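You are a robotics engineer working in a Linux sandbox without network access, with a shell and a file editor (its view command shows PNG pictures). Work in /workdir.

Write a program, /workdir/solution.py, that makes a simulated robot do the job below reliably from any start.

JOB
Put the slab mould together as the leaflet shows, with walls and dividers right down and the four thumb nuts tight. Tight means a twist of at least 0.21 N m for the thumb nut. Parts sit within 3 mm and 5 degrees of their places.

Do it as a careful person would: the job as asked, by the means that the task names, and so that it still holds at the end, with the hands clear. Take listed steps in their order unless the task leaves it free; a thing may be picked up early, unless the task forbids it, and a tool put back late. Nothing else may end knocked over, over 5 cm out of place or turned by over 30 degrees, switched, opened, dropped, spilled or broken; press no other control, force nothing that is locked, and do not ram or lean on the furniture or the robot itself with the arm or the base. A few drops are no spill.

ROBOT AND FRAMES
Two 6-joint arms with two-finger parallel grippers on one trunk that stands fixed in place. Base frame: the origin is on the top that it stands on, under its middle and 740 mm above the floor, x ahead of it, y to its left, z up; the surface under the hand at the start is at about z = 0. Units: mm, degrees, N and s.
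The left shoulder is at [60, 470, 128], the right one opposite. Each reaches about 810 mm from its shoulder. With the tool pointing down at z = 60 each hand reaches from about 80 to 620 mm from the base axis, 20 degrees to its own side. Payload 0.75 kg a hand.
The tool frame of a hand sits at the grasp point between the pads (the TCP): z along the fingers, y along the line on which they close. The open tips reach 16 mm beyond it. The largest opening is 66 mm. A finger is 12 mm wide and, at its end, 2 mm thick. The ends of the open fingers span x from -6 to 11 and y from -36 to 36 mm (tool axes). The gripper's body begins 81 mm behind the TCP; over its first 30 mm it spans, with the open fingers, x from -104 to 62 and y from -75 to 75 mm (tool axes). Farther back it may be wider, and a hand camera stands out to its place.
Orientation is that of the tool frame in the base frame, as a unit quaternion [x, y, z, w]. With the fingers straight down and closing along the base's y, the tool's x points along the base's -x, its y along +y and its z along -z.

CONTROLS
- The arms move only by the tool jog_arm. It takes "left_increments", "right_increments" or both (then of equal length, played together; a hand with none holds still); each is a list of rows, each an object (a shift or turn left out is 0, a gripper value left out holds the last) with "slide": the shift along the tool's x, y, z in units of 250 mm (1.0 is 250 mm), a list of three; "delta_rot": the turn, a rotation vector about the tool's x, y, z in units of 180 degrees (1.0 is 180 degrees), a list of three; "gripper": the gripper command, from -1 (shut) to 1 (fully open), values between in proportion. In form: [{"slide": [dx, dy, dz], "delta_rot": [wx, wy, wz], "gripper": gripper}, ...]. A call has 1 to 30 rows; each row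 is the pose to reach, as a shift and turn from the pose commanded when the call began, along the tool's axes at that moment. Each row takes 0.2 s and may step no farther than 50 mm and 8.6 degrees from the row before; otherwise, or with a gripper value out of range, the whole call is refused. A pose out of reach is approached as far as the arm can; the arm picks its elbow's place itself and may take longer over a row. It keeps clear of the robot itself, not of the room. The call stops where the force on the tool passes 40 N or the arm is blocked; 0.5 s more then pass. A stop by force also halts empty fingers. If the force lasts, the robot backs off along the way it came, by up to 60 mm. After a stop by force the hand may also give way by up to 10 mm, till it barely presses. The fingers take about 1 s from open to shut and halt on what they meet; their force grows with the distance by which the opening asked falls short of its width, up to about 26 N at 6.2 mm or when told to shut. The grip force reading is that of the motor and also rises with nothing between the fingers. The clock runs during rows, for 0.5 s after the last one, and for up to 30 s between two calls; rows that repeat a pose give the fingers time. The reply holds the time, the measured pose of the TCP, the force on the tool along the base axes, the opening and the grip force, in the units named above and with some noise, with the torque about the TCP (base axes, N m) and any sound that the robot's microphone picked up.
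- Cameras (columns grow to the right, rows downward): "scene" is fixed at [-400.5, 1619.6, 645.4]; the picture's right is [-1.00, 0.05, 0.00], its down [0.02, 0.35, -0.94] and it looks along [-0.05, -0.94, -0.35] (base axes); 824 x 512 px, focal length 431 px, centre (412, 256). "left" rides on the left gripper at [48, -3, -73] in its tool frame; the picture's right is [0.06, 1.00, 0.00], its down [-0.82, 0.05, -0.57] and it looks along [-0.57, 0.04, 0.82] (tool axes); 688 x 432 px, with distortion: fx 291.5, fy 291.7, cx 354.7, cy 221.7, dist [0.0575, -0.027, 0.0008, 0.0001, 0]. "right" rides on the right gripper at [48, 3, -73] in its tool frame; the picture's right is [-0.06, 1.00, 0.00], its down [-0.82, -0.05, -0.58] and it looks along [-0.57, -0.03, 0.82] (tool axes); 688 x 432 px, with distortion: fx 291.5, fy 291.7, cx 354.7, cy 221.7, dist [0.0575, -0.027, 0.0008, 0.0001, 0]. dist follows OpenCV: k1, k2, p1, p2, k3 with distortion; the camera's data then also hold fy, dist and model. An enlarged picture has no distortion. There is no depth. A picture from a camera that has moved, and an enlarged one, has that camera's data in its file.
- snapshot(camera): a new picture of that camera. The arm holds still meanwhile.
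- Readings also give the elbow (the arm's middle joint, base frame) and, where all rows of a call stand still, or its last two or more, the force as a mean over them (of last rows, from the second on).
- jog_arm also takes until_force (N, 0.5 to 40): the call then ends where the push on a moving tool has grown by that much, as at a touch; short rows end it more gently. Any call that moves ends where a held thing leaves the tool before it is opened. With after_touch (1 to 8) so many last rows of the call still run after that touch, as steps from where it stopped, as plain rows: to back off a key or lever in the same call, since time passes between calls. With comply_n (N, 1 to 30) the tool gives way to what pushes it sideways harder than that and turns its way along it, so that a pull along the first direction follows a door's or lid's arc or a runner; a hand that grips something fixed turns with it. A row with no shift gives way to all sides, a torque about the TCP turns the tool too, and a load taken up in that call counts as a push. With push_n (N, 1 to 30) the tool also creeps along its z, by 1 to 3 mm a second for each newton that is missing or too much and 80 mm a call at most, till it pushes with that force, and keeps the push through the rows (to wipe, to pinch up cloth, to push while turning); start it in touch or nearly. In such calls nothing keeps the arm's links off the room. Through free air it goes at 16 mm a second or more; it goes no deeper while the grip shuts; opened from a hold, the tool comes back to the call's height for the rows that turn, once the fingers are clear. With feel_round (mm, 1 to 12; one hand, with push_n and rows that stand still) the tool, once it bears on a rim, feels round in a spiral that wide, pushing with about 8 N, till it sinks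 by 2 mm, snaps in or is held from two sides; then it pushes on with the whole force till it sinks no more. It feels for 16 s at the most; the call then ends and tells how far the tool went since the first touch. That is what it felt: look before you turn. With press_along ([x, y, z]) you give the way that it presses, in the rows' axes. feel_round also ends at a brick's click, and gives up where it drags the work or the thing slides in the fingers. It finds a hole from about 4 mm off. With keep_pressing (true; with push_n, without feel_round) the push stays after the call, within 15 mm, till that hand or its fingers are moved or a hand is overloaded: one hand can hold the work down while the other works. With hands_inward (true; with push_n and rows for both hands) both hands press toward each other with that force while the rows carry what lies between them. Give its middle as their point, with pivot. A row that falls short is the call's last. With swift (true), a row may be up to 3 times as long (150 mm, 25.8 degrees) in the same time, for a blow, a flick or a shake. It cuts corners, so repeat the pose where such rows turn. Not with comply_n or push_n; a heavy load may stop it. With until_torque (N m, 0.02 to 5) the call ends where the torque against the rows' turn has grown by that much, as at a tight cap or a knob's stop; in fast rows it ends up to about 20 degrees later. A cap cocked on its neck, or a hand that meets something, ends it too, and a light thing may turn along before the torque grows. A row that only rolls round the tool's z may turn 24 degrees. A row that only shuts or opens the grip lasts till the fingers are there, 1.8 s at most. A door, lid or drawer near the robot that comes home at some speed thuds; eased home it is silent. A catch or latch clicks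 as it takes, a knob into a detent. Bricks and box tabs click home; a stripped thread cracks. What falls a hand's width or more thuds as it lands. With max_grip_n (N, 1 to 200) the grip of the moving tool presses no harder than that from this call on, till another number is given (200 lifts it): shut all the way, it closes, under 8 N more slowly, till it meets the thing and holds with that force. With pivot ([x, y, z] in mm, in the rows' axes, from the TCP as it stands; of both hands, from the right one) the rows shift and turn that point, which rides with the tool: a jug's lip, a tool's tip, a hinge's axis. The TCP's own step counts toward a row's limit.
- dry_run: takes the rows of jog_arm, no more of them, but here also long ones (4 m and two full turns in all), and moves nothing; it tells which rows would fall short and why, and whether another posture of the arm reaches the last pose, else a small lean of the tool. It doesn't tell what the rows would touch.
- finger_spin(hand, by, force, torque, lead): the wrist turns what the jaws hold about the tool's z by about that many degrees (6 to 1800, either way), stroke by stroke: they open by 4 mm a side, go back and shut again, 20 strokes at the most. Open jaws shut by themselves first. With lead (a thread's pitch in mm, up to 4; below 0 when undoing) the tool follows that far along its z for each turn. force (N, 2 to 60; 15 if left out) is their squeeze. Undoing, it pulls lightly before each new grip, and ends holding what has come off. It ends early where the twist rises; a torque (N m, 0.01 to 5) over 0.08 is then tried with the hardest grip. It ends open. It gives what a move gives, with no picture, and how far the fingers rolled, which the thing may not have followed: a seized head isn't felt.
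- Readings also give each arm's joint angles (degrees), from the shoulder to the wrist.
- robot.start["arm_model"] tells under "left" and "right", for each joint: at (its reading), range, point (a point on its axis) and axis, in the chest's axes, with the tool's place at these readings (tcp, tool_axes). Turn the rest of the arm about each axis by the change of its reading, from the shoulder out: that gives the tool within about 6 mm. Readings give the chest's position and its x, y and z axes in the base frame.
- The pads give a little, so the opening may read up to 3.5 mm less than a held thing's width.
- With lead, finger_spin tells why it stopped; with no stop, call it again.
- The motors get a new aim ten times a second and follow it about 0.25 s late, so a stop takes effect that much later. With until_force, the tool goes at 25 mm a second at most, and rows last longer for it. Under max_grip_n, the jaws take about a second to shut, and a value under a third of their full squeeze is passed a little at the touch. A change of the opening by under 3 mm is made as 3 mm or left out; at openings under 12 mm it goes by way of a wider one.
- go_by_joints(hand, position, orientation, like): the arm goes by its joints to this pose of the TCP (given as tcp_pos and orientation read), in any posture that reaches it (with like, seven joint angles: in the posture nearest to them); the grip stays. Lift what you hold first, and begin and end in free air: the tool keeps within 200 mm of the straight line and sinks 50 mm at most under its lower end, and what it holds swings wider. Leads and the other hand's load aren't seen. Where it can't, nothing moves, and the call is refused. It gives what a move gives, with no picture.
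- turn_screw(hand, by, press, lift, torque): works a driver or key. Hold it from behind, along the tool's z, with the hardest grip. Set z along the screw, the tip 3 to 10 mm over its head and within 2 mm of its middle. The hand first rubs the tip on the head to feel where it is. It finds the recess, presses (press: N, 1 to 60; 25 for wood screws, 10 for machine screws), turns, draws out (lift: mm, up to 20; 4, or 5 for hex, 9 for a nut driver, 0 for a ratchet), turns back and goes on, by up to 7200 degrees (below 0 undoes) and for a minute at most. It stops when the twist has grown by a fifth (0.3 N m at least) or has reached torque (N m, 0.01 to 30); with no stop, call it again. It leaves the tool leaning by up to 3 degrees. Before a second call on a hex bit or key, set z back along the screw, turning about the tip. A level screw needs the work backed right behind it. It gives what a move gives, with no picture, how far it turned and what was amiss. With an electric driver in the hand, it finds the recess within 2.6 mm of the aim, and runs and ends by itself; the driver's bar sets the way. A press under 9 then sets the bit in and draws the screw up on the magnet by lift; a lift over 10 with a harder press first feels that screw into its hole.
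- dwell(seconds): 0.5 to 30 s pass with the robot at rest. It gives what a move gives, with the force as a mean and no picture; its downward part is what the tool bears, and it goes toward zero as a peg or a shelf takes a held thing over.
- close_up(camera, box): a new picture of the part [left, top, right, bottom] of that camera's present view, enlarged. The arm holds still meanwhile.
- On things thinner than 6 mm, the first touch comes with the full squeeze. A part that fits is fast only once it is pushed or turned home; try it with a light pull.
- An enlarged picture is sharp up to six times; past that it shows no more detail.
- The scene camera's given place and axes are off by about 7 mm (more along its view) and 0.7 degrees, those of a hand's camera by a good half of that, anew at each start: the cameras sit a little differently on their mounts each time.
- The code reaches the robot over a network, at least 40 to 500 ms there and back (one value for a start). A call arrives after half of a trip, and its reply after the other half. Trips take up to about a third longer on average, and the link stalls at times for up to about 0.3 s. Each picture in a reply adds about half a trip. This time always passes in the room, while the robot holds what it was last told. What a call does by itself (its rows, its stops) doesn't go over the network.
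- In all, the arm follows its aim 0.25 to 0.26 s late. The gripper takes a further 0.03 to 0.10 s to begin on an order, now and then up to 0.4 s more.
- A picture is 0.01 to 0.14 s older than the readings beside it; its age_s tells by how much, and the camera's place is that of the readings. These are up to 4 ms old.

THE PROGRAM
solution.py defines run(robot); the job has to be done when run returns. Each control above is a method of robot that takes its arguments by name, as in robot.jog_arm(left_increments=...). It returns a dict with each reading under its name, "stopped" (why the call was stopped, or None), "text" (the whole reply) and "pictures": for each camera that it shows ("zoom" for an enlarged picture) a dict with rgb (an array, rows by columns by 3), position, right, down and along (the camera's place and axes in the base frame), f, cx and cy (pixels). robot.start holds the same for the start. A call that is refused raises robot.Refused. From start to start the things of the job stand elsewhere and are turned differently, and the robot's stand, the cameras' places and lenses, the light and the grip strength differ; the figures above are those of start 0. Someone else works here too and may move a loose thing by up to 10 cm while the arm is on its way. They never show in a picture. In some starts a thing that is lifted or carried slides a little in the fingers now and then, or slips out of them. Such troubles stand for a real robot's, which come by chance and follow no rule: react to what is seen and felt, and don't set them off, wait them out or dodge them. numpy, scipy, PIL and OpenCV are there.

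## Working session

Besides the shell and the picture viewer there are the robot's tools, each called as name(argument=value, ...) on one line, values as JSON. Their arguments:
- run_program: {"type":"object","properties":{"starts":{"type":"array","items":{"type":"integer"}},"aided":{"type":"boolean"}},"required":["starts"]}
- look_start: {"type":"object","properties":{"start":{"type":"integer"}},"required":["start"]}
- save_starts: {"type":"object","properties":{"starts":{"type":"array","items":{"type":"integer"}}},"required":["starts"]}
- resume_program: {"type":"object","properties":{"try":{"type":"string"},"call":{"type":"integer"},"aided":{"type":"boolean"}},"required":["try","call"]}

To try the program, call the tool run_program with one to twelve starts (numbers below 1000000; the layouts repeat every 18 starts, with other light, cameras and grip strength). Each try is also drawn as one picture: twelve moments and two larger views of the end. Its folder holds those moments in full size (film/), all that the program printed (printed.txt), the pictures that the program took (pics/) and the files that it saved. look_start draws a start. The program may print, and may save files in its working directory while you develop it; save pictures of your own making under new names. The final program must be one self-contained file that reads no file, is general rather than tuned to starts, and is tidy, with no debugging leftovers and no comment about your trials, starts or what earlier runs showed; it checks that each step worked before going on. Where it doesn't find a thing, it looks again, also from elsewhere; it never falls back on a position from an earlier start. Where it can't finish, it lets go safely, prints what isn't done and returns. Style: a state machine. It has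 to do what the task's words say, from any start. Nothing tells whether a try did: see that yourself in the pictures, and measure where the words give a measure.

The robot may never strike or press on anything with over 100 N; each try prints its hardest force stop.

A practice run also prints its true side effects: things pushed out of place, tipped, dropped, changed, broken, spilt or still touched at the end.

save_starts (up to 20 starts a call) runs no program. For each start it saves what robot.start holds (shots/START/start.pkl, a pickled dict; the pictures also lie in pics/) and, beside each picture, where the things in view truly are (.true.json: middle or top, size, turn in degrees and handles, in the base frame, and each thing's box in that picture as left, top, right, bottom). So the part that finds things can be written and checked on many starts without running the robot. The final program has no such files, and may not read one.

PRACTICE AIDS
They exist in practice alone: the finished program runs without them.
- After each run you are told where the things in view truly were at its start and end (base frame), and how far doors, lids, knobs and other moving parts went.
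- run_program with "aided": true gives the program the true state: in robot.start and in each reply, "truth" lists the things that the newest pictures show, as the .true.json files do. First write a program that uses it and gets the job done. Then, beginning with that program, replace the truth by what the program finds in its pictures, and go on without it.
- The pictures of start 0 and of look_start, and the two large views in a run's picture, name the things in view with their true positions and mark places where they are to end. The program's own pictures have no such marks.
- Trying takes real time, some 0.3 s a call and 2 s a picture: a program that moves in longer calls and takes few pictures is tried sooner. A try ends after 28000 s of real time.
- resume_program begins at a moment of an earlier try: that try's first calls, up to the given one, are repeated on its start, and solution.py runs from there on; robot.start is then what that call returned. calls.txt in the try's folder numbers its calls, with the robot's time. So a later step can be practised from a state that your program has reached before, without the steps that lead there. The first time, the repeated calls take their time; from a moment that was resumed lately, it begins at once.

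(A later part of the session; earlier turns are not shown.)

```bash
cd /workdir && cat src/a_head.py src/b_shapes.py src/c_vision.py
```

```text
"""Puts the slab mould together: side walls, end walls, long dividers, short dividers, nuts.

Every part is located by fitting its outline to the hand cameras' pictures. While one hand
sets a part in, the other one watches and tells how far the part is from its place.
Lengths are in mm, angles in degrees; a pose is a 4 x 4 matrix.
"""
import itertools
from collections import Counter
from contextlib import suppress
from dataclasses import dataclass
from operator import itemgetter

import cv2
import numpy as np

cv2.setNumThreads(1)

# ---------------------------------------------------------------------------- poses

X, Y, Z = np.eye(3)
DEG = np.pi / 180
inv = np.linalg.inv
norm = np.linalg.norm
first = itemgetter(0)


def unit(v):
    v = np.asarray(v, float)
    return v / np.maximum(norm(v, axis=-1, keepdims=True), 1e-12)


def rot(vector):
    """The rotation matrix of a rotation vector."""
    return cv2.Rodrigues(np.asarray(vector, float) * DEG)[0]


def turn_y(angle):
    c, s = np.cos(angle * DEG), np.sin(angle * DEG)
    return np.array([[c, 0, s], [0, 1, 0], [-s, 0, c]])


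def turn_z(angle):
    c, s = np.cos(angle * DEG), np.sin(angle * DEG)
    return np.array([[c, -s, 0], [s, c, 0], [0, 0, 1]])


def rotvec(matrix):
    """The rotation vector of a rotation matrix or a pose."""
    r = matrix[:3, :3]
    if np.trace(r) > 2.9999:
        return np.array([r[2, 1] - r[1, 2], r[0, 2] - r[2, 0], r[1, 0] - r[0, 1]]) / 2 / DEG
    return cv2.Rodrigues(np.ascontiguousarray(r))[0].ravel() / DEG


def quat_matrix(quaternion):
    x, y, z, w = unit(quaternion)
    return rot(unit([x, y, z]) * 2 * np.arctan2(norm([x, y, z]), w) / DEG)


def pose(position=(0, 0, 0), rotation=None):
    result = np.eye(4)
    result[:3, 3] = position
    if rotation is not None:
        result[:3, :3] = rotation
    return result


def apply(frame, points):
    return np.asarray(points, float) @ frame[:3, :3].T + frame[:3, 3]


def nudged(frame, step):
    """The pose shifted by step[:3] and turned about its own origin by step[3:] (base axes)."""
    return pose(frame[:3, 3] + step[:3], rot(step[3:]) @ frame[:3, :3])


def difference(frame, origin):
    """The step that nudges origin onto frame."""
    return np.r_[frame[:3, 3] - origin[:3, 3], rotvec(frame[:3, :3] @ origin[:3, :3].T)]


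def raised(frame, height):
    return pose(Z * height) @ frame


def at_height(frame, height):
    return raised(frame, height - frame[2, 3])


def heading(vector):
    return np.arctan2(vector[1], vector[0]) / DEG


def wrap(angle, period=360):
    return (angle + period / 2) % period - period / 2


def angle_between(a, b):
    return np.arccos(np.clip(unit(a) @ unit(b), -1, 1)) / DEG


def flat_pose(x, y, z, yaw):
    return pose((x, y, z), rot(Z * yaw))


def hand_axes(yaw, pitch=0.0):
    """Fingers down and the camera facing along yaw; pitch swings the fingers that way."""
    return rot(Z * yaw) @ rot(-Y * pitch) @ np.diag([-1.0, 1.0, -1.0])


# ---------------------------------------------------------------------------- the parts

class Shape:
    """Points along the edges of a solid, and boxes that tell what the solid hides."""

    def __init__(self, name, size, bevel=0.0, roughness=0.0):
        self.name, self.size, self.bevel, self.roughness = name, np.array(size, float), bevel, roughness
        self.rows = np.zeros((0, 16))
        self.boxes = np.zeros((0, 2, 3))

    def _add(self, points, tangents, faces, widths, radius):
        count = len(points)
        columns = [points, tangents, *faces, widths, [radius], np.arange(count)[:, None] - count // 2]
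        rows = np.hstack([np.broadcast_to(c, (count, np.shape(c)[-1])) for c in columns])
        self.rows = np.vstack([self.rows, rows])

    def edge(self, a, b, faces, widths, radius=None):
        """A straight edge between two faces, given by their normals and widths."""
        a, b = np.array(a, float), np.array(b, float)
        half = max(int(norm(b - a) / 2 - 1.2), 0)
        points = (a + b) / 2 + np.arange(-half, half + 1)[:, None] * unit(b - a)
        if radius is None:
            radius = self.bevel
            points = points - radius * (faces[0] + faces[1]) / (1 + faces[0] @ faces[1])
        self._add(points, unit(b - a), faces, widths, radius)

    def rod(self, x, y, low, high, radius):
        """The two flanks of an upright cylinder."""
        for a, b in ((low, high), (high, low)):
            self.edge((x, y, a), (x, y, b), (0 * Z, 0 * Z), (99, 99), radius)

    def rim(self, centre, radius, face, widths, hole=False):
        """A circular edge of a level face."""
        angles = np.linspace(0, 2 * np.pi, int(2 * np.pi * radius), endpoint=False)
        out = np.c_[np.cos(angles), np.sin(angles), 0 * angles]
        self._add(centre + radius * out, np.cross(Z, out), (face, -out if hole else out), widths, 0)

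    def prism(self, outline, axes, low, high):
        """An anticlockwise outline in the first two axes, drawn out along the third."""
        corners = np.array(outline, float) @ np.array(axes[:2])
        along, depth = axes[2], high - low
        sides = np.roll(corners, -1, 0) - corners
        normals, lengths = unit(np.cross(sides, along)), norm(sides, axis=1)
        for i, corner in enumerate(corners):
            for level, face in ((low, -along), (high, along)):
                start = corner + level * along
                self.edge(start, start + sides[i], (normals[i], face), (depth, abs(normals[i]) @ self.size))
            if np.cross(sides[i - 1], sides[i]) @ along > 0:
                self.edge(corner + low * along, corner + high * along,
                          (normals[i - 1], normals[i]), (lengths[i - 1], lengths[i]))

    def corners(self, margin=0.0):
        return np.array(list(itertools.product((-1, 1), repeat=3))) * (self.size / 2 + margin)

    def box(self, low, high):
        self.boxes = np.vstack([self.boxes, np.sort([low, high], axis=0)[None]])


def notched_plate(name, size, notches, depth, facing, chamfer=0.0):
    """A plate with notches (middle, width) cut into its side that faces along `facing`."""
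    shape = Shape(name, size, bevel=0.5)
    axes = (X, facing, np.cross(X, facing))
    a, b, c = (abs(axis) @ shape.size / 2 for axis in axes)
    cuts = [a] + [m + s * w / 2 for m, w in sorted(notches, reverse=True) for s in (1, -1)] + [-a]
    outline = [(-a, chamfer - b), (chamfer - a, -b), (a - chamfer, -b), (a, chamfer - b)]
    for right, left in zip(cuts[::2], cuts[1::2]):
        outline += [(right, b - depth)] if right < a else []
        outline += [(right, b - chamfer), (right - chamfer, b), (left + chamfer, b), (left, b - chamfer)]
        outline += [(left, b - depth)] if left > -a else []
        shape.box(np.dot((left, -b, -c), axes), np.dot((right, b, c), axes))
    shape.box(np.dot((-a, -b, -c), axes), np.dot((a, b - depth, c), axes))
    shape.prism(list(dict.fromkeys(outline)), axes, -c, c)
    return shape


STAND_TOP, FLOOR, WALL_TOP, STUD_TOP = 12.0, 20.0, 70.0, 82.0
STUDS = [np.array([x, y, STUD_TOP]) for x in (-119.4, 119.4) for y in (-75.7, 75.7)]


def base_shape():
    shape = Shape("base", (280, 190, FLOOR), bevel=1.5)
    shape.prism([(-140, -95), (140, -95), (140, 95), (-140, 95)], (X, Y, Z), 0, FLOOR)
    shape.box((-140, -95, 0), (140, 95, FLOOR))
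    for x, y, top in STUDS:
        shape.rod(x, y, FLOOR, top - 2, 3.0)
        shape.rim((x, y, top), 2.0, Z, (4, 2))
        shape.box((x - 2, y - 2, FLOOR), (x + 2, y + 2, top - 1))
    return shape


BASE = base_shape()
SIDE_WALL = notched_plate("side wall", (256.4, 16, 50), [(-103.7, 13.4), (-33, 5.4), (33, 5.4), (103.7, 13.4)], 4, Y)
END_WALL = notched_plate("end wall", (142, 12, 50), [(-23, 5.4), (23, 5.4)], 4, Y)
LONG_DIVIDER = notched_plate("long divider", (202, 4, 62), [(-33, 5.4), (33, 5.4)], 31.4, Z, chamfer=2)
SHORT_DIVIDER = notched_plate("short divider", (142, 4, 62), [(-23, 5.4), (23, 5.4)], 31.4, -Z, chamfer=2)
for hole_x in (-119.4, 119.4):
    SIDE_WALL.rim((hole_x, 0, 25), 3.7, Z, (5, 50), hole=True)


def nut_shape():
    """A thumb nut, boss down."""
    shape = Shape("thumb nut", (28, 28, 18), roughness=0.3)
    for radius, low, high, widths in ((13.7, -2, 9, (10, 11)), (9.5, -9, -2, (5, 7))):
        shape.rod(0, 0, low - 2, high + 2, radius)
        shape.rim((0, 0, low), radius, -Z, widths)
        for angle in (22.5, 45, 67.5):
            x, y = radius * np.cos(angle * DEG), radius * np.sin(angle * DEG)
            shape.box((-x, -y, low), (x, y, high))
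    shape.rim((0, 0, 9), 13.7, Z, (10, 11))
    shape.rim((0, 0, 9), 3.2, Z, (10, 9), hole=True)
    shape.rim((0, 0, -9), 4.3, -Z, (5, 9), hole=True)
    return shape


def leaflet_shape():
    """The front of the leaflet, which leans back from its lower edge."""
    shape = Shape("leaflet", (193, 420, 265), roughness=0.5)
    corners = [(193, -210, 265), (0, -210, 0), (0, 210, 0), (193, 210, 265)]
    for a, b in zip(corners, corners[1:]):
        shape.edge(a, b, (0 * Z, 0 * Z), (99, 99), 0)
    return shape


NUT, LEAFLET = nut_shape(), leaflet_shape()
WALLS = (SIDE_WALL, END_WALL)
PLATES = (*WALLS, LONG_DIVIDER, SHORT_DIVIDER)
STAND_BOXES = np.array([[(-60, -115, 0), (60, 115, STAND_TOP)],
                        [(-56, -65, 0), (-40, 115, 26)], [(40, -65, 0), (56, 115, 26)]])
MOULD_BOXES = np.array([[(-143, -98, 0), (143, 98, FLOOR)], [(-135, -91, 0), (135, 91, 88)]])


def box_gaps(points, frame, boxes):
    """How far each point lies outside the nearest of the boxes that stand in this frame."""
    local = apply(inv(frame), points)[:, None]
    return np.maximum(boxes[:, 0] - local, local - boxes[:, 1]).max(axis=2).min(axis=1)


def finger_shape(opening):
    """The outlines of the two fingers as their own camera sees them, in the tool frame."""
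    shape = Shape("fingers", (1, 1, 1))
    for side in (1, -1):
        far, tip, near, back, root = ((x, side * (opening / 2 + y), z) for x, y, z in FINGER)
        for a, b in ((far, tip), (tip, near), (back, root)):
            shape.edge(a, b, (0 * Z, 0 * Z), (99, 99), 0)
    return shape


FINGER = ((-21.65, 5.5, -40), (-1.75, -0.07, 15), (8.35, -0.07, 15), (8.35, 1.67, 15), (16.45, 19.1, -25))


class Body:
    """Shapes that move as one: parts holds each shape with its pose in the body's frame."""

    def __init__(self, frame, *shapes):
        self.pose = self.seat = frame
        self.parts = [(shape, np.eye(4)) for shape in shapes]


# ---------------------------------------------------------------------------- pictures

class View:
    """A picture with its lens and the pose of its camera."""

    def __init__(self, picture, frame):
        self.pose = frame
        self.image = cv2.GaussianBlur(np.asarray(picture["rgb"], np.float32), (0, 0), 0.6)
        self.size = np.array(self.image.shape[1::-1])
        self.focal = np.array([picture["f"], picture.get("fy", picture["f"])], float)
        self.centre = np.array([picture["cx"], picture["cy"]], float) - 0.5
        self.lens = np.array(picture.get("dist", np.zeros(5)), float)
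        self.blind = np.zeros(self.image.shape[:2], np.uint8)

    def project(self, points):
        local = (np.atleast_2d(points) - self.pose[:3, 3]) @ self.pose[:3, :3]
        x, y = (local[:, :2] / np.maximum(local[:, 2:], 1.0)).T
        k1, k2, p1, p2, k3 = self.lens
        r2 = np.minimum(x * x + y * y, 2.5)
        gain = 1 + r2 * (k1 + r2 * (k2 + r2 * k3)) + 2 * (p1 * y + p2 * x) * (r2 < 2.5)
        return np.c_[x * gain + p2 * r2, y * gain + p1 * r2] * self.focal + self.centre

    def span(self, point, length):
        """How many pixels a length near a point covers."""
        return length * self.focal[0] / norm(point - self.pose[:3, 3])

    def shows(self, pixels, margin=3):
        inside = np.all((pixels >= margin) & (pixels < self.size - margin), axis=1)
        u, v = np.clip(pixels, 0, self.size - 1).astype(int).T
        return inside & (self.blind[v, u] == 0)

    def colours(self, pixels):
        return cv2.remap(self.image, pixels.astype(np.float32), None, cv2.INTER_LINEAR,
                         borderMode=cv2.BORDER_REPLICATE)


def hidden(points, eye, bodies):
    """Which points have one of the bodies between them and the eye."""
    result = np.zeros(len(points), bool)
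    for body in bodies:
        for shape, place in body.parts:
            back = inv(body.pose @ place)
            start = apply(back, points)
            way = apply(back, eye) - start + 1e-9
            inset = 0.15 + 0.45 * shape.bevel
            boxes = shape.boxes + np.array([[inset], [-inset]])
            enter, leave = 0.0, 1.0
            for k in range(3):
                a, b = ((boxes[:, side, k, None] - start[:, k]) / way[:, k] for side in (0, 1))
                enter, leave = np.maximum(enter, np.minimum(a, b)), np.minimum(leave, np.maximum(a, b))
            result |= (enter < leave).any(axis=0)
    return result


def contour(view, shape, frame, spacing):
    """Points on the edges of a shape that face the camera, with tangents and spread in pixels."""
    rows = shape.rows
    sight = apply(inv(frame), view.pose[:3, 3]) - rows[:, :3]
    distance = norm(sight, axis=1)
    sight /= distance[:, None]
    scale = view.focal[0] / distance
    across = np.sqrt(np.maximum(1 - np.sum(sight * rows[:, 3:6], axis=1) ** 2, 1e-4))
    stride = 2 ** np.round(np.log2(np.maximum(spacing / (scale * across), 1)))
    facing = np.c_[np.sum(sight * rows[:, 6:9], axis=1), np.sum(sight * rows[:, 9:12], axis=1)]
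    keep = (rows[:, 15] % stride == 0) & (facing.max(axis=1) >= 0) & (across > 0.2)
    keep &= (facing.min(axis=1) <= 0) | (np.sum(rows[:, 6:9] * rows[:, 9:12], axis=1) < 0.5)
    rows, sight, facing, scale = rows[keep], sight[keep], facing[keep], (scale / across)[keep]
    ridge = unit(rows[:, 6:9] + rows[:, 9:12])
    out = unit(np.cross(rows[:, 3:6], sight))
    out[np.sum(out * ridge, axis=1) < 0] *= -1
    crease = facing.min(axis=1) > 0
    out[crease] = ridge[crease]
    slimmest = np.where(facing > 0, facing * rows[:, 12:14], 99).min(axis=1) * scale
    spread = 0.5 + np.where(slimmest < 3.5, 0.5 * slimmest, 0) + crease * (0.2 + 0.4 * rows[:, 14] * scale)
    spread += shape.roughness * view.span(frame[:3, 3], 1)
    return apply(frame, rows[:, :3] + out * rows[:, 14:15]), rows[:, 3:6] @ frame[:3, :3].T, spread


class Trace:
    """The visible edges of a body in a view, and the picture's contrast to both sides of them."""

    def __init__(self, view, body, scene, reach, spacing):
        self.view, self.body, self.reach = view, body, reach
        found = [contour(view, shape, body.pose @ place, spacing) for shape, place in body.parts]
        points, tangents, spread = (np.concatenate(column) for column in zip(*found))
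        pixels = view.project(points)
        keep = np.flatnonzero(view.shows(pixels))
        keep = keep[~hidden(points[keep], view.pose[:3, 3], scene)]
        self.points, self.pixels, self.spread, self.count = points[keep], pixels[keep], spread[keep], len(keep)
        if not self.count:
            return
        slopes = np.stack([view.project(self.points + 0.01 * axis) - self.pixels for axis in (X, Y, Z)], 2) * 100
        along = unit(np.einsum("nij,nj->ni", slopes, tangents[keep]))
        self.normals = along[:, ::-1] * (1, -1)
        self.pull = np.einsum("ni,nij->nj", self.normals, slopes)
        line = self.pixels[:, None] + np.arange(-reach - 1, reach + 2)[:, None] * self.normals[:, None]
        strips = [view.colours(line + s * along[:, None]) for s in (-1.5, 0, 1.5)]
        profile = sum(strips) / 3
        across = norm(profile[:, 2:] - profile[:, :-2], axis=2) / 2
        slant = norm(strips[2] - strips[0], axis=2)[:, 1:-1] / 3
        self.contrast = across
        self.strength = np.maximum(across - 1.5 * slant, 0) / np.sqrt(profile[:, 1:-1].mean(axis=2) / 128 + 0.1)

    def jacobian(self, things):
        """How far each point moves across its edge when these bodies or views are nudged."""
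        blocks = []
        for thing in things:
            sign = (thing is self.body) - (thing is self.view)
            blocks.append(sign * np.c_[self.pull, np.cross(self.points - thing.pose[:3, 3], self.pull) * DEG])
        return np.hstack(blocks)

    def peaks(self):
        """Per point and step across the edge: where exactly a contrast peaks, and its worth (0 to 1)."""
        before, here, after = self.contrast[:, :-2], self.contrast[:, 1:-1], self.contrast[:, 2:]
        shift = np.clip((before - after) / np.minimum(2 * (before - 2 * here + after), -1e-6), -0.5, 0.5)
        strength = self.strength[:, 1:-1]
        worth = strength ** 2 / (strength ** 2 + 25) * ((here >= before) & (here > after) & (strength > 2))
        return np.arange(1 - self.reach, self.reach) + shift, worth

    def support(self):
        """The share of the points that have an edge of the picture right beside them."""
        if not self.count:
            return 0.0
        offsets, worth = self.peaks()
        return float(np.mean(((abs(offsets) < 0.6 + self.spread[:, None]) & (worth > 0.25)).any(axis=1)))


def spread_of(frame, shift, turn, about=None, axes=np.eye(3)):
    """Covariance of a pose that may be shifted along, and turned about, these axes by these deviations."""
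    lever = np.kron(np.eye(2), axes)
    if about is not None:
        lever[:3, 3:] = np.cross(axes.T, frame[:3, 3] - about).T * DEG
    return lever @ np.diag(np.r_[shift * np.ones(3), turn * np.ones(3)] ** 2 + 1e-6) @ lever.T


def standing(frame, shift, turn):
    """Covariance of a thing that stands on the table."""
    return spread_of(frame, (shift, shift, 1.0), (0.3, 0.3, turn))


class Fit:
    """Moves the free bodies and views ({thing: covariance}) till the edges match the pictures.

    A thing is expected where it is, unless `expected` names another pose for it.
    """

    def __init__(self, views, bodies, free, blockers=(), expected=None):
        self.views, self.bodies, self.scene = views, bodies, [*bodies, *blockers]
        self.things = list(free)
        self.expected = [(expected or {}).get(thing, thing.pose) for thing in self.things]
        self.prior = np.zeros((6 * len(free), 6 * len(free)))
        for i, covariance in enumerate(free.values()):
            self.prior[6 * i:6 * i + 6, 6 * i:6 * i + 6] = covariance
        self.covariance = self.prior

    def _traces(self, reach, spacing):
        traces = [Trace(view, body, self.scene, reach, spacing) for view in self.views for body in self.bodies
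                  if view in self.things or body in self.things]
        return [trace for trace in traces if trace.count]

    def _strayed(self):
        return np.concatenate([difference(t.pose, e) for t, e in zip(self.things, self.expected)])

    def _nudge(self, step):
        for thing, part in zip(self.things, step.reshape(-1, 6)):
            thing.pose = nudged(thing.pose, part)

    def search(self, reach, count=400):
        """Looks for the best match within reach (pixels) with a swarm of guesses that cools down."""
        reach = int(reach)
        traces = self._traces(reach, 10)
        if not traces:
            return self
        random = np.random.default_rng(reach)
        slopes = np.vstack([trace.jacobian(self.things) for trace in traces])
        worth = np.vstack([trace.peaks()[1] for trace in traces]).astype(np.float32)
        stiffness, strayed = inv(self.prior), self._strayed()
        leverage = np.sum(slopes @ inv(slopes.T @ slopes / 25 + stiffness) * slopes, axis=1) ** 0.5 + 1e-9
        chosen = random.choice(len(slopes), min(len(slopes), 400), replace=False, p=leverage / leverage.sum())
        slopes, worth = slopes[chosen], np.pad(worth[chosen], ((0, 0), (1, 1)))
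        steps = np.arange(worth.shape[1])
        starts = np.arange(len(slopes)) * len(steps)

        def scatter(pixels):
            shape = np.linalg.cholesky(inv(slopes.T @ slopes / len(slopes) / pixels ** 2 + stiffness))
            return random.normal(size=(count, len(shape))) @ shape.T

        guesses = scatter(reach / 3)
        guesses[0] = 0
        for blur in np.geomspace(max(reach / 6, 1.5), 1.2, 5):
            table = worth.copy()
            for k in range(1, int(2 * blur) + 1):
                faded = worth * np.float32(np.exp(-0.5 * (k / blur) ** 2))
                np.maximum(table[:, k:], faded[:, :-k], out=table[:, k:])
                np.maximum(table[:, :-k], faded[:, k:], out=table[:, :-k])
            for _ in range(4):
                columns = np.clip(guesses @ slopes.T + reach + 0.5, 0, steps[-1]).astype(int)
                away = guesses + strayed
                score = 80 * table.take(starts + columns).mean(axis=1) - 0.5 * np.sum(away @ stiffness * away, axis=1)
                best = guesses[np.argsort(-score)[:count // 10]]
                guesses = np.tile(best, (10, 1)) + scatter(blur / 2) * random.uniform(0.3, 1.3, (count, 1))
                guesses[:len(best)] = best
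        self._nudge(best[0])
        return self

    def refine(self, gates=(3.0, 1.5, 1.0)):
        """Least squares on the nearest edges, with a gate (pixels) that narrows."""
        stiffness = inv(self.prior)
        for gate in gates:
            traces = self._traces(int(2 * gate + 3), 6)
            if not traces:
                break
            slopes = np.vstack([trace.jacobian(self.things) for trace in traces])
            offsets, worth = (np.vstack(column) for column in zip(*[trace.peaks() for trace in traces]))
            contrast = np.vstack([trace.contrast[:, 1:-1] for trace in traces])
            spread = np.concatenate([trace.spread for trace in traces])
            step, strayed, each = np.zeros(len(stiffness)), self._strayed(), np.arange(len(slopes))
            for _ in range(4):
                miss = (offsets - (slopes @ step)[:, None]) / (gate + spread[:, None] - 0.5)
                match = worth * np.exp(-0.5 * miss ** 2)
                pick = (match * np.sqrt(contrast)).argmax(axis=1)
                weighted = slopes.T * (match[each, pick] / (2 * spread) ** 2)
                self.covariance = inv(weighted @ slopes + stiffness)
                step = self.covariance @ (weighted @ offsets[each, pick] - stiffness @ strayed)
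            self._nudge(step)
        return self

    def run(self, reach):
        if reach > 16:
            self.search(reach)
        return self.search(min(reach, max(reach / 3, 12))).refine()

    def support(self, *bodies, least=15):
        """The share of the bodies' visible edges that the pictures confirm."""
        traces = [Trace(view, body, self.scene, 4, 6) for view in self.views for body in bodies]
        return sum(t.support() * t.count for t in traces) / max(sum(t.count for t in traces), least)
```

```bash
cd /workdir && cat src/d_arm.py src/e_survey.py
```

```text
# ---------------------------------------------------------------------------- the arms

FULL_OPENING = 66.0
TOUCH = 22.0
SLIDE = 8.0
JOINT_PLAY = np.array([0.28, 1.45, 0.95, 0.32, 0.55, 0.38])
SAG = np.array([0, -0.3, -0.2, 0, 0, 0])
PINCH = np.array([2.5, 0.0, 8.0])
HAND_BALLS = np.array([
    (0, 0, -5, 24), (0, 30, -45, 32), (0, -30, -45, 32), (0, 42, -98, 38), (0, -42, -98, 38),
    (45, 0, -88, 27), (-42, 0, -105, 36), (-76, 0, -108, 34), (0, 0, -145, 45), (0, 0, -200, 45)], float)


class Trouble(Exception):
    """A step did not work."""


class Lost(Trouble):
    """The pictures do not show a thing where it should be."""


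class Slipped(Trouble):
    """A part has left the fingers."""


class Blocked(Trouble):
    """There is no free way to a pose."""


@dataclass
class Load:
    """A part in a hand, with its pose in the tool frame and the hand's pose when it was taken."""
    shape: Shape
    grip: np.ndarray
    source: np.ndarray = None


class Linkage:
    """An arm's geometry, and the errors by which its hand lies off its joint readings."""

    # Joint offsets, shift of the foot, sag of three joints, shift and tilt of the tool.
    ERROR_SPREAD = np.array([1, .5, .4, 2.5, 1.3, 2.5, 3.5, 3.5, 1.2, .4, .4, .2, .4, .4, .6, .2, .2])

    def __init__(self, model, chest):
        used = [0, 1, 3, 4, 5, 6]
        points = np.array(model["point"])[used]
        self.limits = np.array(model["range"])[used]
        self.mirror = np.sign(model["axis"][0][2])
        self.shoulder = points[1] + np.round(chest)
        upper = points[2] - points[1]
        self.upper, self.fore = norm(upper), norm(points[4] - points[2])
        self.hand = norm(model["tcp"] - points[4])
        self.crank = angle_between(upper, Z) * np.sign(upper @ np.cross(model["axis"][1], Z)) - model["at"][1]
        self.errors = np.zeros(len(self.ERROR_SPREAD))

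    def elbow(self, q):
        return self.shoulder + self.upper * (turn_z(self.mirror * q[0]) @ turn_y(q[1] + self.crank))[:, 2]

    def forward(self, q):
        """The tool pose that the robot reads at these joint angles."""
        fore = turn_z(self.mirror * q[0]) @ turn_y(q[1] + q[2])
        tool = fore @ turn_z(self.mirror * q[3]) @ turn_y(q[4]) @ turn_z(self.mirror * q[5])
        return pose(self.elbow(q) + self.fore * fore[:, 2] + self.hand * tool[:, 2], tool)

    def wrist(self, frame):
        return frame[:3, 3] - self.hand * frame[:3, 2]

    def stretch(self, frame):
        """How far the wrist is from being out of reach."""
        return self.upper + self.fore - norm(self.wrist(frame) - self.shoulder)

    def backward(self, frame):
        way = self.wrist(frame) - self.shoulder
        cosine = (way @ way - self.upper ** 2 - self.fore ** 2) / (2 * self.upper * self.fore)
        bend = np.arccos(np.clip(cosine, -1, 1))
        lean = angle_between(way, Z) - np.arctan2(self.fore * np.sin(bend), self.upper + self.fore * np.cos(bend)) / DEG
        r = (turn_z(heading(way)) @ turn_y(lean + bend / DEG)).T @ frame[:3, :3]
        return np.array([self.mirror * heading(way), lean - self.crank, bend / DEG + self.crank,
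                         self.mirror * heading(r[:, 2]), angle_between(r[:, 2], Z),
                         self.mirror * heading(r[2] * (-1, 1, 0))])

    def _bent(self, q, errors):
        slopes = np.sin(np.array([q[1] + self.crank, q[1] + q[2], q[1] + q[2] + q[4]]) * DEG)
        levers = np.cumsum((slopes * (self.upper, self.fore, self.hand))[::-1])[::-1] / 400
        result = errors[:6].copy()
        result[[1, 2, 4]] += errors[9:12] * levers
        return result

    def true_pose(self, q, errors=None):
        errors = self.errors if errors is None else errors
        tool = pose(errors[12:15], rot([*errors[15:17], 0]))
        return pose(errors[6:9]) @ self.forward(q + self._bent(q, errors)) @ tool

    def joints(self, frame):
        """The joint readings at which the hand truly has this pose."""
        tool = pose(self.errors[12:15], rot([*self.errors[15:17], 0]))
        q = self.backward(pose(-self.errors[6:9]) @ frame @ inv(tool))
        return q - self._bent(q, self.errors)

    def allows(self, q, margin=4):
        inside = np.all((q > self.limits[:, 0] + margin) & (q < self.limits[:, 1] - margin))
        return inside and q[2] > self.crank + 6 + margin and q[4] > 8 + margin

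    def strain(self, frame):
        """0 for a comfortable pose, more near the arm's limits, infinite beyond them."""
        if self.stretch(frame) < 3:
            return np.inf
        q = self.joints(frame)
        if not self.allows(q, 7):
            return np.inf
        excess = [(45 - q[2]) / 8, (35 - q[4]) / 12, (q[4] - 110) / 8, (abs(q[5]) - 150) / 12, (q[2] - 140) / 12]
        return float(np.sum(np.maximum(excess, 0) ** 2))

    def balls(self, frame):
        """Balls (x, y, z, radius) that fill the hand and the forearm."""
        wrist, elbow = self.wrist(frame), self.elbow(self.backward(frame))
        forearm = wrist + np.linspace(0.15, 1, 6)[:, None] * (elbow - wrist)
        return np.vstack([np.c_[apply(frame, HAND_BALLS[:, :3]), HAND_BALLS[:, 3]], np.c_[forearm, np.full(6, 42)]])

    def route(self, start, goal):
        """Poses along the straight way of the joints, eased in and out."""
        a, b = self.joints(start), self.joints(goal)
        way = difference(goal, start)
        count = int(max(norm(way[:3]) / 32, norm(way[3:]) / 6, abs(b - a).max() / 12)) + 2
        share = np.linspace(0, 1, count + 1)[1:]
        return [self.true_pose(a + t * (b - a)) for t in share - 0.05 * np.sin(2 * np.pi * share)]


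class Arm:
    """One arm: moves to true poses in spite of its joints' friction, and takes pictures."""

    def __init__(self, robot, side):
        self.robot, self.side, self.partner = robot, side, None
        self.links = Linkage(robot.start["arm_model"][side], robot.start["chest position"])
        self.read(robot.start)
        self.aim = self.q.copy()
        self.rest_lag, self.adrift = np.zeros(6), False
        picture = robot.start["pictures"][side]
        axes = np.array([picture["right"], picture["down"], picture["along"]]).T
        self.eye = inv(self.links.forward(self.q)) @ pose(picture["position"], rot(rotvec(axes)))
        self.nominal_eye, self.lens = self.eye, View(picture, self.eye)
        self.sign = np.sign(self.links.shoulder[1])
        self.park = pose((290, self.sign * 350, 230), hand_axes(-self.sign * 30))
        self.load = None

    def take(self, reply):
        self.read(reply)
        self.partner.read(reply)

    def read(self, reply):
        keys = ("tcp_pos", "orientation", "joint angles", "wrist_torque", "gripper_width")
        position, orientation, angles, self.torque, self.opening = (reply[f"{self.side}_{key}"] for key in keys)
        self.posture = {"position": list(position), "orientation": list(orientation), "like": list(angles)}
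        self.q = self.links.backward(pose(position, quat_matrix(orientation)))

    @property
    def pose(self):
        return self.links.true_pose(self.q)

    def tucked(self, frame):
        """The pose with the same bearing from the shoulder, but drawn in as far as the parking pose."""
        q = self.links.joints(self.park)
        q[[0, 5]] = self.links.joints(frame)[[0, 5]]
        return self.links.true_pose(q)

    def resume(self, reply, aims):
        """Takes over after the robot has ended a call early and moved the commanded pose to the tool."""
        self.adrift = True
        if "on the row's line" in reply["text"]:
            line = np.vstack([np.linspace(a, b, 12) for a, b in zip(aims, aims[1:])])
            here, frames = self.links.forward(self.q), [self.links.forward(aim) for aim in line]
            self.aim = line[np.argmin([norm((frame - here)[:3, 3]) for frame in frames])]
        else:
            self.aim, self.rest_lag = self.q + SAG, SAG.copy()

    def realign(self):
        """Commands the present pose outright: rows count from the commanded pose, which a stop leaves uncertain."""
        self.adrift = False
        with suppress(self.robot.Refused):
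            reply = self.robot.go_by_joints(hand=self.side, **self.posture)
            self.aim, self.rest_lag = self.q, SAG.copy()
            self.take(reply)

    def next_row(self, last, aim):
        """The joint angles for one row on the way to an aim, and whether that is the whole way."""
        most_turn = 23 if np.array_equal(aim[:5], last[:5]) else 8.3
        for parts in itertools.count(1):
            row = last + (aim - last) / parts
            step = inv(self.links.forward(last)) @ self.links.forward(row)
            if norm(step[:3, 3]) < 46 and norm(rotvec(step)) < most_turn:
                return row, int(parts == 1)

    def play(self, aims, opening=None, **options):
        """Commands these joint angles row by row; tells whether all rows were played."""
        while len(aims):
            start = inv(self.links.forward(self.aim))
            rows, played = [], [self.aim]
            while len(aims) and len(rows) < 30:
                reached, whole = self.next_row(played[-1], aims[0])
                relative, aims = start @ self.links.forward(reached), aims[whole:]
                rows.append({"slide": (relative[:3, 3] / 250).tolist(), "delta_rot": (rotvec(relative) / 180).tolist()})
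                if opening is not None:
                    rows[-1]["gripper"] = 2 * min(opening / FULL_OPENING, 1) - 1
                played.append(reached)
                if norm(rotvec(relative)) > 155:
                    break
            reply = self.robot.jog_arm(**{self.side + "_increments": rows}, **options)
            self.aim = played[-1]
            self.take(reply)
            if reply["stopped"] or "out of reach" in reply["text"]:
                self.resume(reply, played)
                if "left the tool" in reply["text"]:
                    raise Slipped("a part slipped out of the fingers")
                return False
        return True

    def follow(self, poses, opening=None, free=True, **options):
        """Moves through true poses; each joint's aim leads by what its friction holds it back."""
        path = np.array([self.q] + [self.links.joints(frame) for frame in poses])
        lag, anchor, aims = self.aim - self.q, self.q.copy(), []
        way = np.zeros(6)
        for q in path[1:]:
            turning = abs(q - anchor) > 0.04
            way = np.where(turning, np.sign(q - anchor), way)
            anchor = np.where(turning, q, anchor)
            aims.append(q + np.where(way == 0, lag, self.rest_lag + way * JOINT_PLAY / 2))
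        before = self.q
        arrived = self.play(aims, opening, **options)
        if free:
            if not arrived:
                raise Trouble(f"the {self.side} arm was stopped on its way")
            lag = self.aim - self.q
            sliding = (way != 0) & (abs(self.q - before) > 0.5)
            self.rest_lag += sliding * (lag - way * JOINT_PLAY / 2 - self.rest_lag) / 2
        return arrived

    def line(self, *goals, step=12.0, opening=None, free=True, **options):
        """Straight moves through the goals."""
        start, poses = self.pose, []
        for goal in goals:
            if not self.links.allows(self.links.joints(goal), 1):
                raise Trouble(f"a pose is out of the {self.side} arm's reach")
            way = difference(goal, start)
            count = int(max(norm(way[:3]) / step, norm(way[3:]) / min(step / 2, 6))) + 1
            poses += [nudged(start, way * (i + 1) / count) for i in range(count)]
            start = goal
        return self.follow(poses, opening, free, **options)

    def swung(self, shift, yaw, point):
        """The hand's pose when the wrist alone shifts a point sideways and turns it about the vertical."""
        frame = self.pose
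        wrist = self.links.wrist(frame)
        lever = point - wrist
        miss = np.asarray(shift)[:2] - np.cross(Z * yaw * DEG, lever)[:2]
        turn = rot([-miss[1] / lever[2] / DEG, miss[0] / lever[2] / DEG, yaw])
        return pose(wrist - turn @ wrist, turn) @ frame

    def slopes(self, point):
        """How a tool point shifts, and the hand turns about the vertical, per degree of each joint."""
        frames = [self.links.true_pose(self.q + 0.1 * step) @ pose(point) for step in np.eye(6)]
        return 10 * np.array([difference(frame, self.pose @ pose(point))[[0, 1, 2, 5]] for frame in frames]).T

    def steer(self, goal, point, lever, within=0.3):
        """Lines a tool point up so that dip() brings it to the goal, and with it the ends of a lever.

        Small steps only make a joint stick and jump, so each correction takes a run-up from one side.
        """
        joints, run_up = [0, 1, 4, 5], np.array([0.4, 0, 0.9, 0.8])
        lag, landings = (self.rest_lag + JOINT_PLAY / 3)[joints], np.ones(4)
        scale = np.array([1, 1, 1, lever * DEG])
        for attempt in range(10):
            slopes = self.slopes(point)[:, joints] * scale[:, None]
            way = difference(goal @ pose(point), self.pose @ pose(point))[[0, 1, 2, 5]] * scale
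            step = np.linalg.solve(slopes, way) * (run_up > 0)
            if abs(step).max() > 12:
                raise Trouble(f"the {self.side} hand cannot be steered at this pose")
            moving = norm(slopes, axis=0) * abs(step) > within + 0.04 * attempt
            if not moving.any():
                break
            aims = np.tile(self.aim, (4, 1))
            aims[:, joints] = np.where(moving, self.q[joints] + step + lag, self.aim[joints])
            aims[:, joints] -= np.outer((1, 1, 0.4, 0), run_up * moving)
            self.play(list(aims))
            landings += moving
            lag += moving * ((self.aim - self.q)[joints] - lag) / (landings - 0.5)

    def before_dip(self, goal, point, height):
        """The pose from which the shoulder alone lowers a tool point by this height onto the goal."""
        q = self.links.joints(goal)
        radius = norm(apply(goal, point)[:2] - self.links.shoulder[:2])
        return self.links.true_pose(q - np.eye(6)[1] * height / radius / DEG)

    def dip(self, goal, point):
        """Lowers a tool point to the goal's level by the shoulder, which moves smoothly while the rest stays put."""
        depth = apply(self.pose, point)[2] - apply(goal, point)[2]
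        end = self.aim.copy()
        end[1] = self.q[1] - depth / self.slopes(point)[2, 1] + self.rest_lag[1] + JOINT_PLAY[1] / 2
        self.play(list(np.linspace(self.aim, end, 4 + int(abs(depth) / 2))[1:]))

    def wiggle(self, point, radius, lever):
        """Circles a point by the wrist alone and keeps up the push; the ends of a lever get their own turn."""
        turns = np.linspace(0, 4 * np.pi, 17)[1:]
        poses = [self.swung(radius * min(t / 5, 1) * np.array([np.cos(t), np.sin(t)]),
                            0.6 * radius / lever / DEG * np.sin(1.5 * t), point) for t in turns]
        self.follow([*poses, self.pose], free=False)

    def roll(self, angle, step=20.0, **options):
        """Turns the hand about its own axis, clockwise as seen from the wrist, by the last joint alone."""
        turns = np.linspace(0, angle * self.links.mirror, int(abs(angle) / step) + 2)[1:]
        return self.play([self.aim + turn * np.eye(6)[5] for turn in turns], **options)

    def relax(self):
        """Takes the strain off the joints, so that the hand neither creeps on nor leans on anything."""
        self.play([self.q + self.rest_lag])

    def grip(self, opening):
        """Opens or shuts the fingers; they get another go if a stop halts them."""
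        for _ in range(3):
            if self.play([self.aim, self.aim], opening):
                break

    def holds(self, shape):
        """Whether the shut fingers stand as far apart as this part is thick."""
        return 0.975 * shape.size[1] - 2.8 < self.opening < shape.size[1] + 1.2

    def finger_cover(self, view):
        """The part of one of this hand's pictures that its own fingers cover."""
        cover = np.zeros_like(view.blind)
        corners = [(-27, 7, -55), *FINGER[1:4], (18, 22, -32), (24, 24, -44), (24, 60, -44), (10, 60, -70)]
        for side in (1, -1):
            points = np.array([(x, side * (self.opening / 2 + y), z) for x, y, z in corners])
            cv2.fillPoly(cover, [view.project(apply(view.pose @ inv(self.eye), points)).astype(np.int32)], 1)
        return cv2.dilate(cover, np.ones((9, 9), np.uint8))

    def lens_at(self, frame):
        """What the camera would take in with the hand at this pose."""
        self.lens.pose = frame @ self.eye
        self.lens.blind = self.finger_cover(self.lens)
        return self.lens

    def look(self, points=None, most=5.0):
        """A picture, enlarged to hold just these points if any are given."""
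        box = None
        if points is not None:
            pixels = self.lens_at(self.pose).project(points)
            low, high, size = np.maximum(pixels.min(0), 0), np.minimum(pixels.max(0), self.lens.size), self.lens.size
            zoom = min(most, *(size / np.maximum(high - low + 16, 1)))
            if zoom > 1.15:
                corner = np.clip((low + high - size / zoom) / 2, 0, size - size / zoom)
                box = [int(v) for v in (*corner, *(corner + size / zoom))]
        reply = self.robot.close_up(camera=self.side, box=box) if box else self.robot.snapshot(camera=self.side)
        view = View(next(iter(reply["pictures"].values())), self.pose @ self.eye)
        view.blind = self.finger_cover(view)
        return view

    def viewpoint(self, target, yaw, elevation, distance, off_axis=20):
        """The pose from which the camera sees the target that far from its axis, clear of the fingers."""
        sight = self.eye[:3, :3] @ rot(X * off_axis) @ Z
        axes = hand_axes(yaw, 90 - elevation - angle_between(sight, Z))
        return pose(target - axes @ (distance * sight + self.eye[:3, 3]), axes)

    def balls(self, frame, load=None):
        """Balls (x, y, z, radius) that fill the arm and what it carries, even if that slides down a little."""
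        load = load or self.load
        if load is None:
            return self.links.balls(frame)
        x, _, z = load.shape.size / 2
        rim = [(u, 0, v) for u in np.linspace(-x, x, 7) for v in (-z - SLIDE, z)]
        return np.vstack([self.links.balls(frame), np.c_[apply(frame @ load.grip, rim), np.full(len(rim), 8)]])

    def blocker(self, frame):
        """The hand as something that hides things from the other camera."""
        shape = Shape("hand", (1, 1, 1))
        half = self.opening / 2
        for side in (1, -1):
            for x0, x1, wide, z0, z1 in ((-7, 12, 8, 17, 2), (-15, 16, 17, 2, -20), (-27, 24, 32, -20, -81)):
                shape.box((x0, side * (half - 1), z0), (x1, side * (half + wide), z1))
        shape.box((-104, -75, -81), (62, 75, -240))
        return Body(frame, shape)


# ---------------------------------------------------------------------------- finding things

CONFIRMED = 0.72
STAND_SLOTS = dict(zip(PLATES, (-44.0, 7.0, 51.0, 91.0)))


def flattened(frame, height=0.0):
    return flat_pose(frame[0, 3], frame[1, 3], height, heading(frame[:3, 0]))


def stand_body(frame):
    body = Body(frame)
    body.parts = [(shape, pose((0, y, STAND_TOP + shape.size[2] / 2))) for shape, y in STAND_SLOTS.items()]
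    return body


def best_place(views, probes, centre, span, yaws, step=10.0):
    """The pose on the table at which marks on a thing meet the colours they expect.

    Each probe is a function of the picture, points at which it should be high and as many at
    which it should be low.
    """
    maps = [[cv2.GaussianBlur(feature(view.image), (0, 0), 2.5) for feature, _, _ in probes] for view in views]
    grid = np.arange(-span, span + 1, step)
    shifts = np.array([(centre[0] + x, centre[1] + y, 0) for x in grid for y in grid])
    best = (-np.inf, None)
    for yaw in yaws:
        score = np.zeros(len(shifts))
        for view, view_maps in zip(views, maps):
            for feature_map, (_, high, low) in zip(view_maps, probes):
                pixels = view.project((shifts[:, None] + np.vstack([high, low]) @ turn_z(yaw).T).reshape(-1, 3))
                u, v = np.clip(pixels, 0, view.size - 1).astype(int).T
                values = np.where(view.shows(pixels), feature_map[v, u], np.nan).reshape(len(shifts), 2, -1)
                score += np.nan_to_num(np.tanh(values[:, 0] - values[:, 1])).mean(axis=1)
        if score.max() > best[0]:
            best = (score.max(), flat_pose(*shifts[score.argmax()], yaw))
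    return best[1]


def closest_place(views, probes, guess, span):
    """The best place within a span and an eighth of a turn of a guess: first coarsely, then finely."""
    coarse = best_place(views, probes, guess[:2, 3], span, heading(guess[:3, 0]) + np.arange(-45, 46, 5))
    return best_place(views, probes, coarse[:2, 3], 24, heading(coarse[:3, 0]) + np.arange(-4, 5), 3)


def greenness(image):
    return np.clip(8 * (image[..., 1] - image[..., ::2].max(axis=2)) / (image[..., 1] + 20), 0, 2)


def orangeness(image):
    return np.clip(8 * ((image[..., 0] - image[..., 2]) / (image[..., 0] + 20) - 0.45), 0, 2)


def paleness(image):
    return 3 * np.log((image[..., 0] + 8) / (image[..., 2] + 8)).clip(-1, -0.05) + np.log(image[..., 0] + 8)


def plate_probe(feature, shape, y):
    """Marks on the upper edge of a plate in a stand, and next to it."""
    half, top = shape.size[0] / 2, STAND_TOP + shape.size[2]
    along = np.linspace(10 - half, half - 10, 6)
    high = [(x, y, top - 6) for x in (*along, *along)] + [(s * (half - 8), y, top - 6) for s in (1, -1, 1, -1)]
    low = [(x, y + side, top + 14) for side in (-22, 22) for x in along]
    low += [(s * (half + beyond), y, top - 6) for beyond in (10, 20) for s in (1, -1)]
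    return feature, np.array(high), np.array(low)


def base_probe():
    """Marks just inside and outside the edge of the base."""
    marks = [((x, s * 95), (0, s)) for x in np.linspace(-120, 120, 7) for s in (1, -1)]
    marks += [((s * 140, y), (s, 0)) for y in np.linspace(-75, 75, 5) for s in (1, -1)]
    edge, out = (np.array(column, float) for column in zip(*marks))
    level = np.full(len(edge), FLOOR)
    return paleness, np.c_[edge - 11 * out, level], np.c_[edge + 14 * out, level]


def leaflet_probe():
    """Marks on the leaning leaflet, and on the table before and beside it."""
    ys = np.linspace(-195, 195, 14)
    high = [(12, y, 16) for y in ys] + [(x, s * 198, 1.37 * x) for x in (15, 40) for s in (1, -1)]
    low = [(-14, y, 0) for y in ys] + [(x, s * 230, 1.37 * x) for x in (15, 40) for s in (1, -1)]
    return paleness, np.array(high), np.array(low)


STAND_PROBES = [plate_probe(greenness, LONG_DIVIDER, STAND_SLOTS[LONG_DIVIDER]),
                plate_probe(orangeness, SHORT_DIVIDER, STAND_SLOTS[SHORT_DIVIDER])]


def calibrate_eye(arm, views):
    """Finds where the camera sits on its hand from the outlines of the open fingers."""
    fingers, found = Body(np.eye(4), finger_shape(FULL_OPENING)), []
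    for view in views:
        frame, blind = view.pose, view.blind
        view.pose, view.blind = arm.eye, np.zeros_like(blind)
        fit = Fit([view], [fingers], {view: spread_of(arm.eye, 4, 0.4)}).run(54)
        found.append((fit.support(fingers), difference(view.pose, arm.eye)))
        view.pose, view.blind = frame, blind
    best = max(support for support, _ in found)
    arm.eye = nudged(arm.eye, np.median([step for support, step in found if support > best - 0.06], axis=0))


class Sighting:
    """One picture of one body: where the camera was in the body's frame, and how surely."""

    def __init__(self, arm, view, body):
        self.arm, self.q, self.view, self.body, self.support = arm, arm.q.copy(), view, body, 0.0

    def reckoned(self):
        """The view, placed where the arm's readings put it."""
        self.view.pose = self.arm.links.true_pose(self.q) @ self.arm.eye
        self.view.blind = self.arm.finger_cover(self.view)
        return self.view

    def match(self, shift, turn, reach):
        """Fits the camera to the picture; edges may slide along themselves, so it starts in several places."""
        view, body, self.support = self.view, self.body, -1
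        for along in (0, 1.5, -1.5, 3, -3):
            view.pose = pose(along * shift * body.pose[:3, 0]) @ self.reckoned().pose
            trial = Fit([view], [body], {view: spread_of(view.pose, shift, turn)}).run(reach).run(14)
            support = trial.support(body, least=60)
            if support > self.support:
                fit, self.support, self.camera = trial, support, inv(body.pose) @ view.pose
            if support > 0.85:
                break
        floor = np.diag([0.35, 0.35, 0.35, 0.1, 0.1, 0.1]) ** 2
        self.weights = np.linalg.cholesky(inv(2 * fit.covariance + floor)).T

    def miss(self, errors, frame):
        return self.weights @ difference(self.arm.links.true_pose(self.q, errors) @ self.arm.eye, frame @ self.camera)


def calibrate(sightings):
    """Finds the arms' errors and the bodies' places on the table that explain the sightings best."""
    sightings = [s for s in sightings if s.support > CONFIRMED]
    arms, bodies = (list(dict.fromkeys(getattr(s, key) for s in sightings)) for key in ("arm", "body"))
    if not sightings:
        return
    size = len(Linkage.ERROR_SPREAD)
    stiffness = np.concatenate([Linkage.ERROR_SPREAD ** -2] * len(arms) + [np.full(3, 1e-6)] * len(bodies))
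    values = np.concatenate([arm.links.errors for arm in arms] +
                            [(*body.pose[:2, 3], heading(body.pose[:3, 0])) for body in bodies])
    for round_ in range(6):
        matrix, vector = np.diag(stiffness), -stiffness * values
        for sighting in sightings:
            own = np.r_[size * arms.index(sighting.arm) + np.arange(size),
                        size * len(arms) + 3 * bodies.index(sighting.body) + np.arange(3)]
            trials = values[own] + np.vstack([np.zeros(len(own)), 0.01 * np.eye(len(own))])
            misses = np.array([sighting.miss(v[:size], flat_pose(v[-3], v[-2], 0, v[-1])) for v in trials])
            slopes = (misses[1:] - misses[0]) * 100
            sighting.error = norm(misses[0])
            trust = 1 / (1 + (sighting.error / 4) ** 2) if round_ else 1
            matrix[np.ix_(own, own)] += trust * slopes @ slopes.T
            vector[own] -= trust * slopes @ misses[0]
        values = values + np.linalg.solve(matrix, vector)
    for i, arm in enumerate(arms):
        arm.links.errors = values[size * i:size * (i + 1)]
    for body, (x, y, yaw) in zip(bodies, values[size * len(arms):].reshape(-1, 3)):
        body.pose = flat_pose(x, y, 0, yaw)
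```

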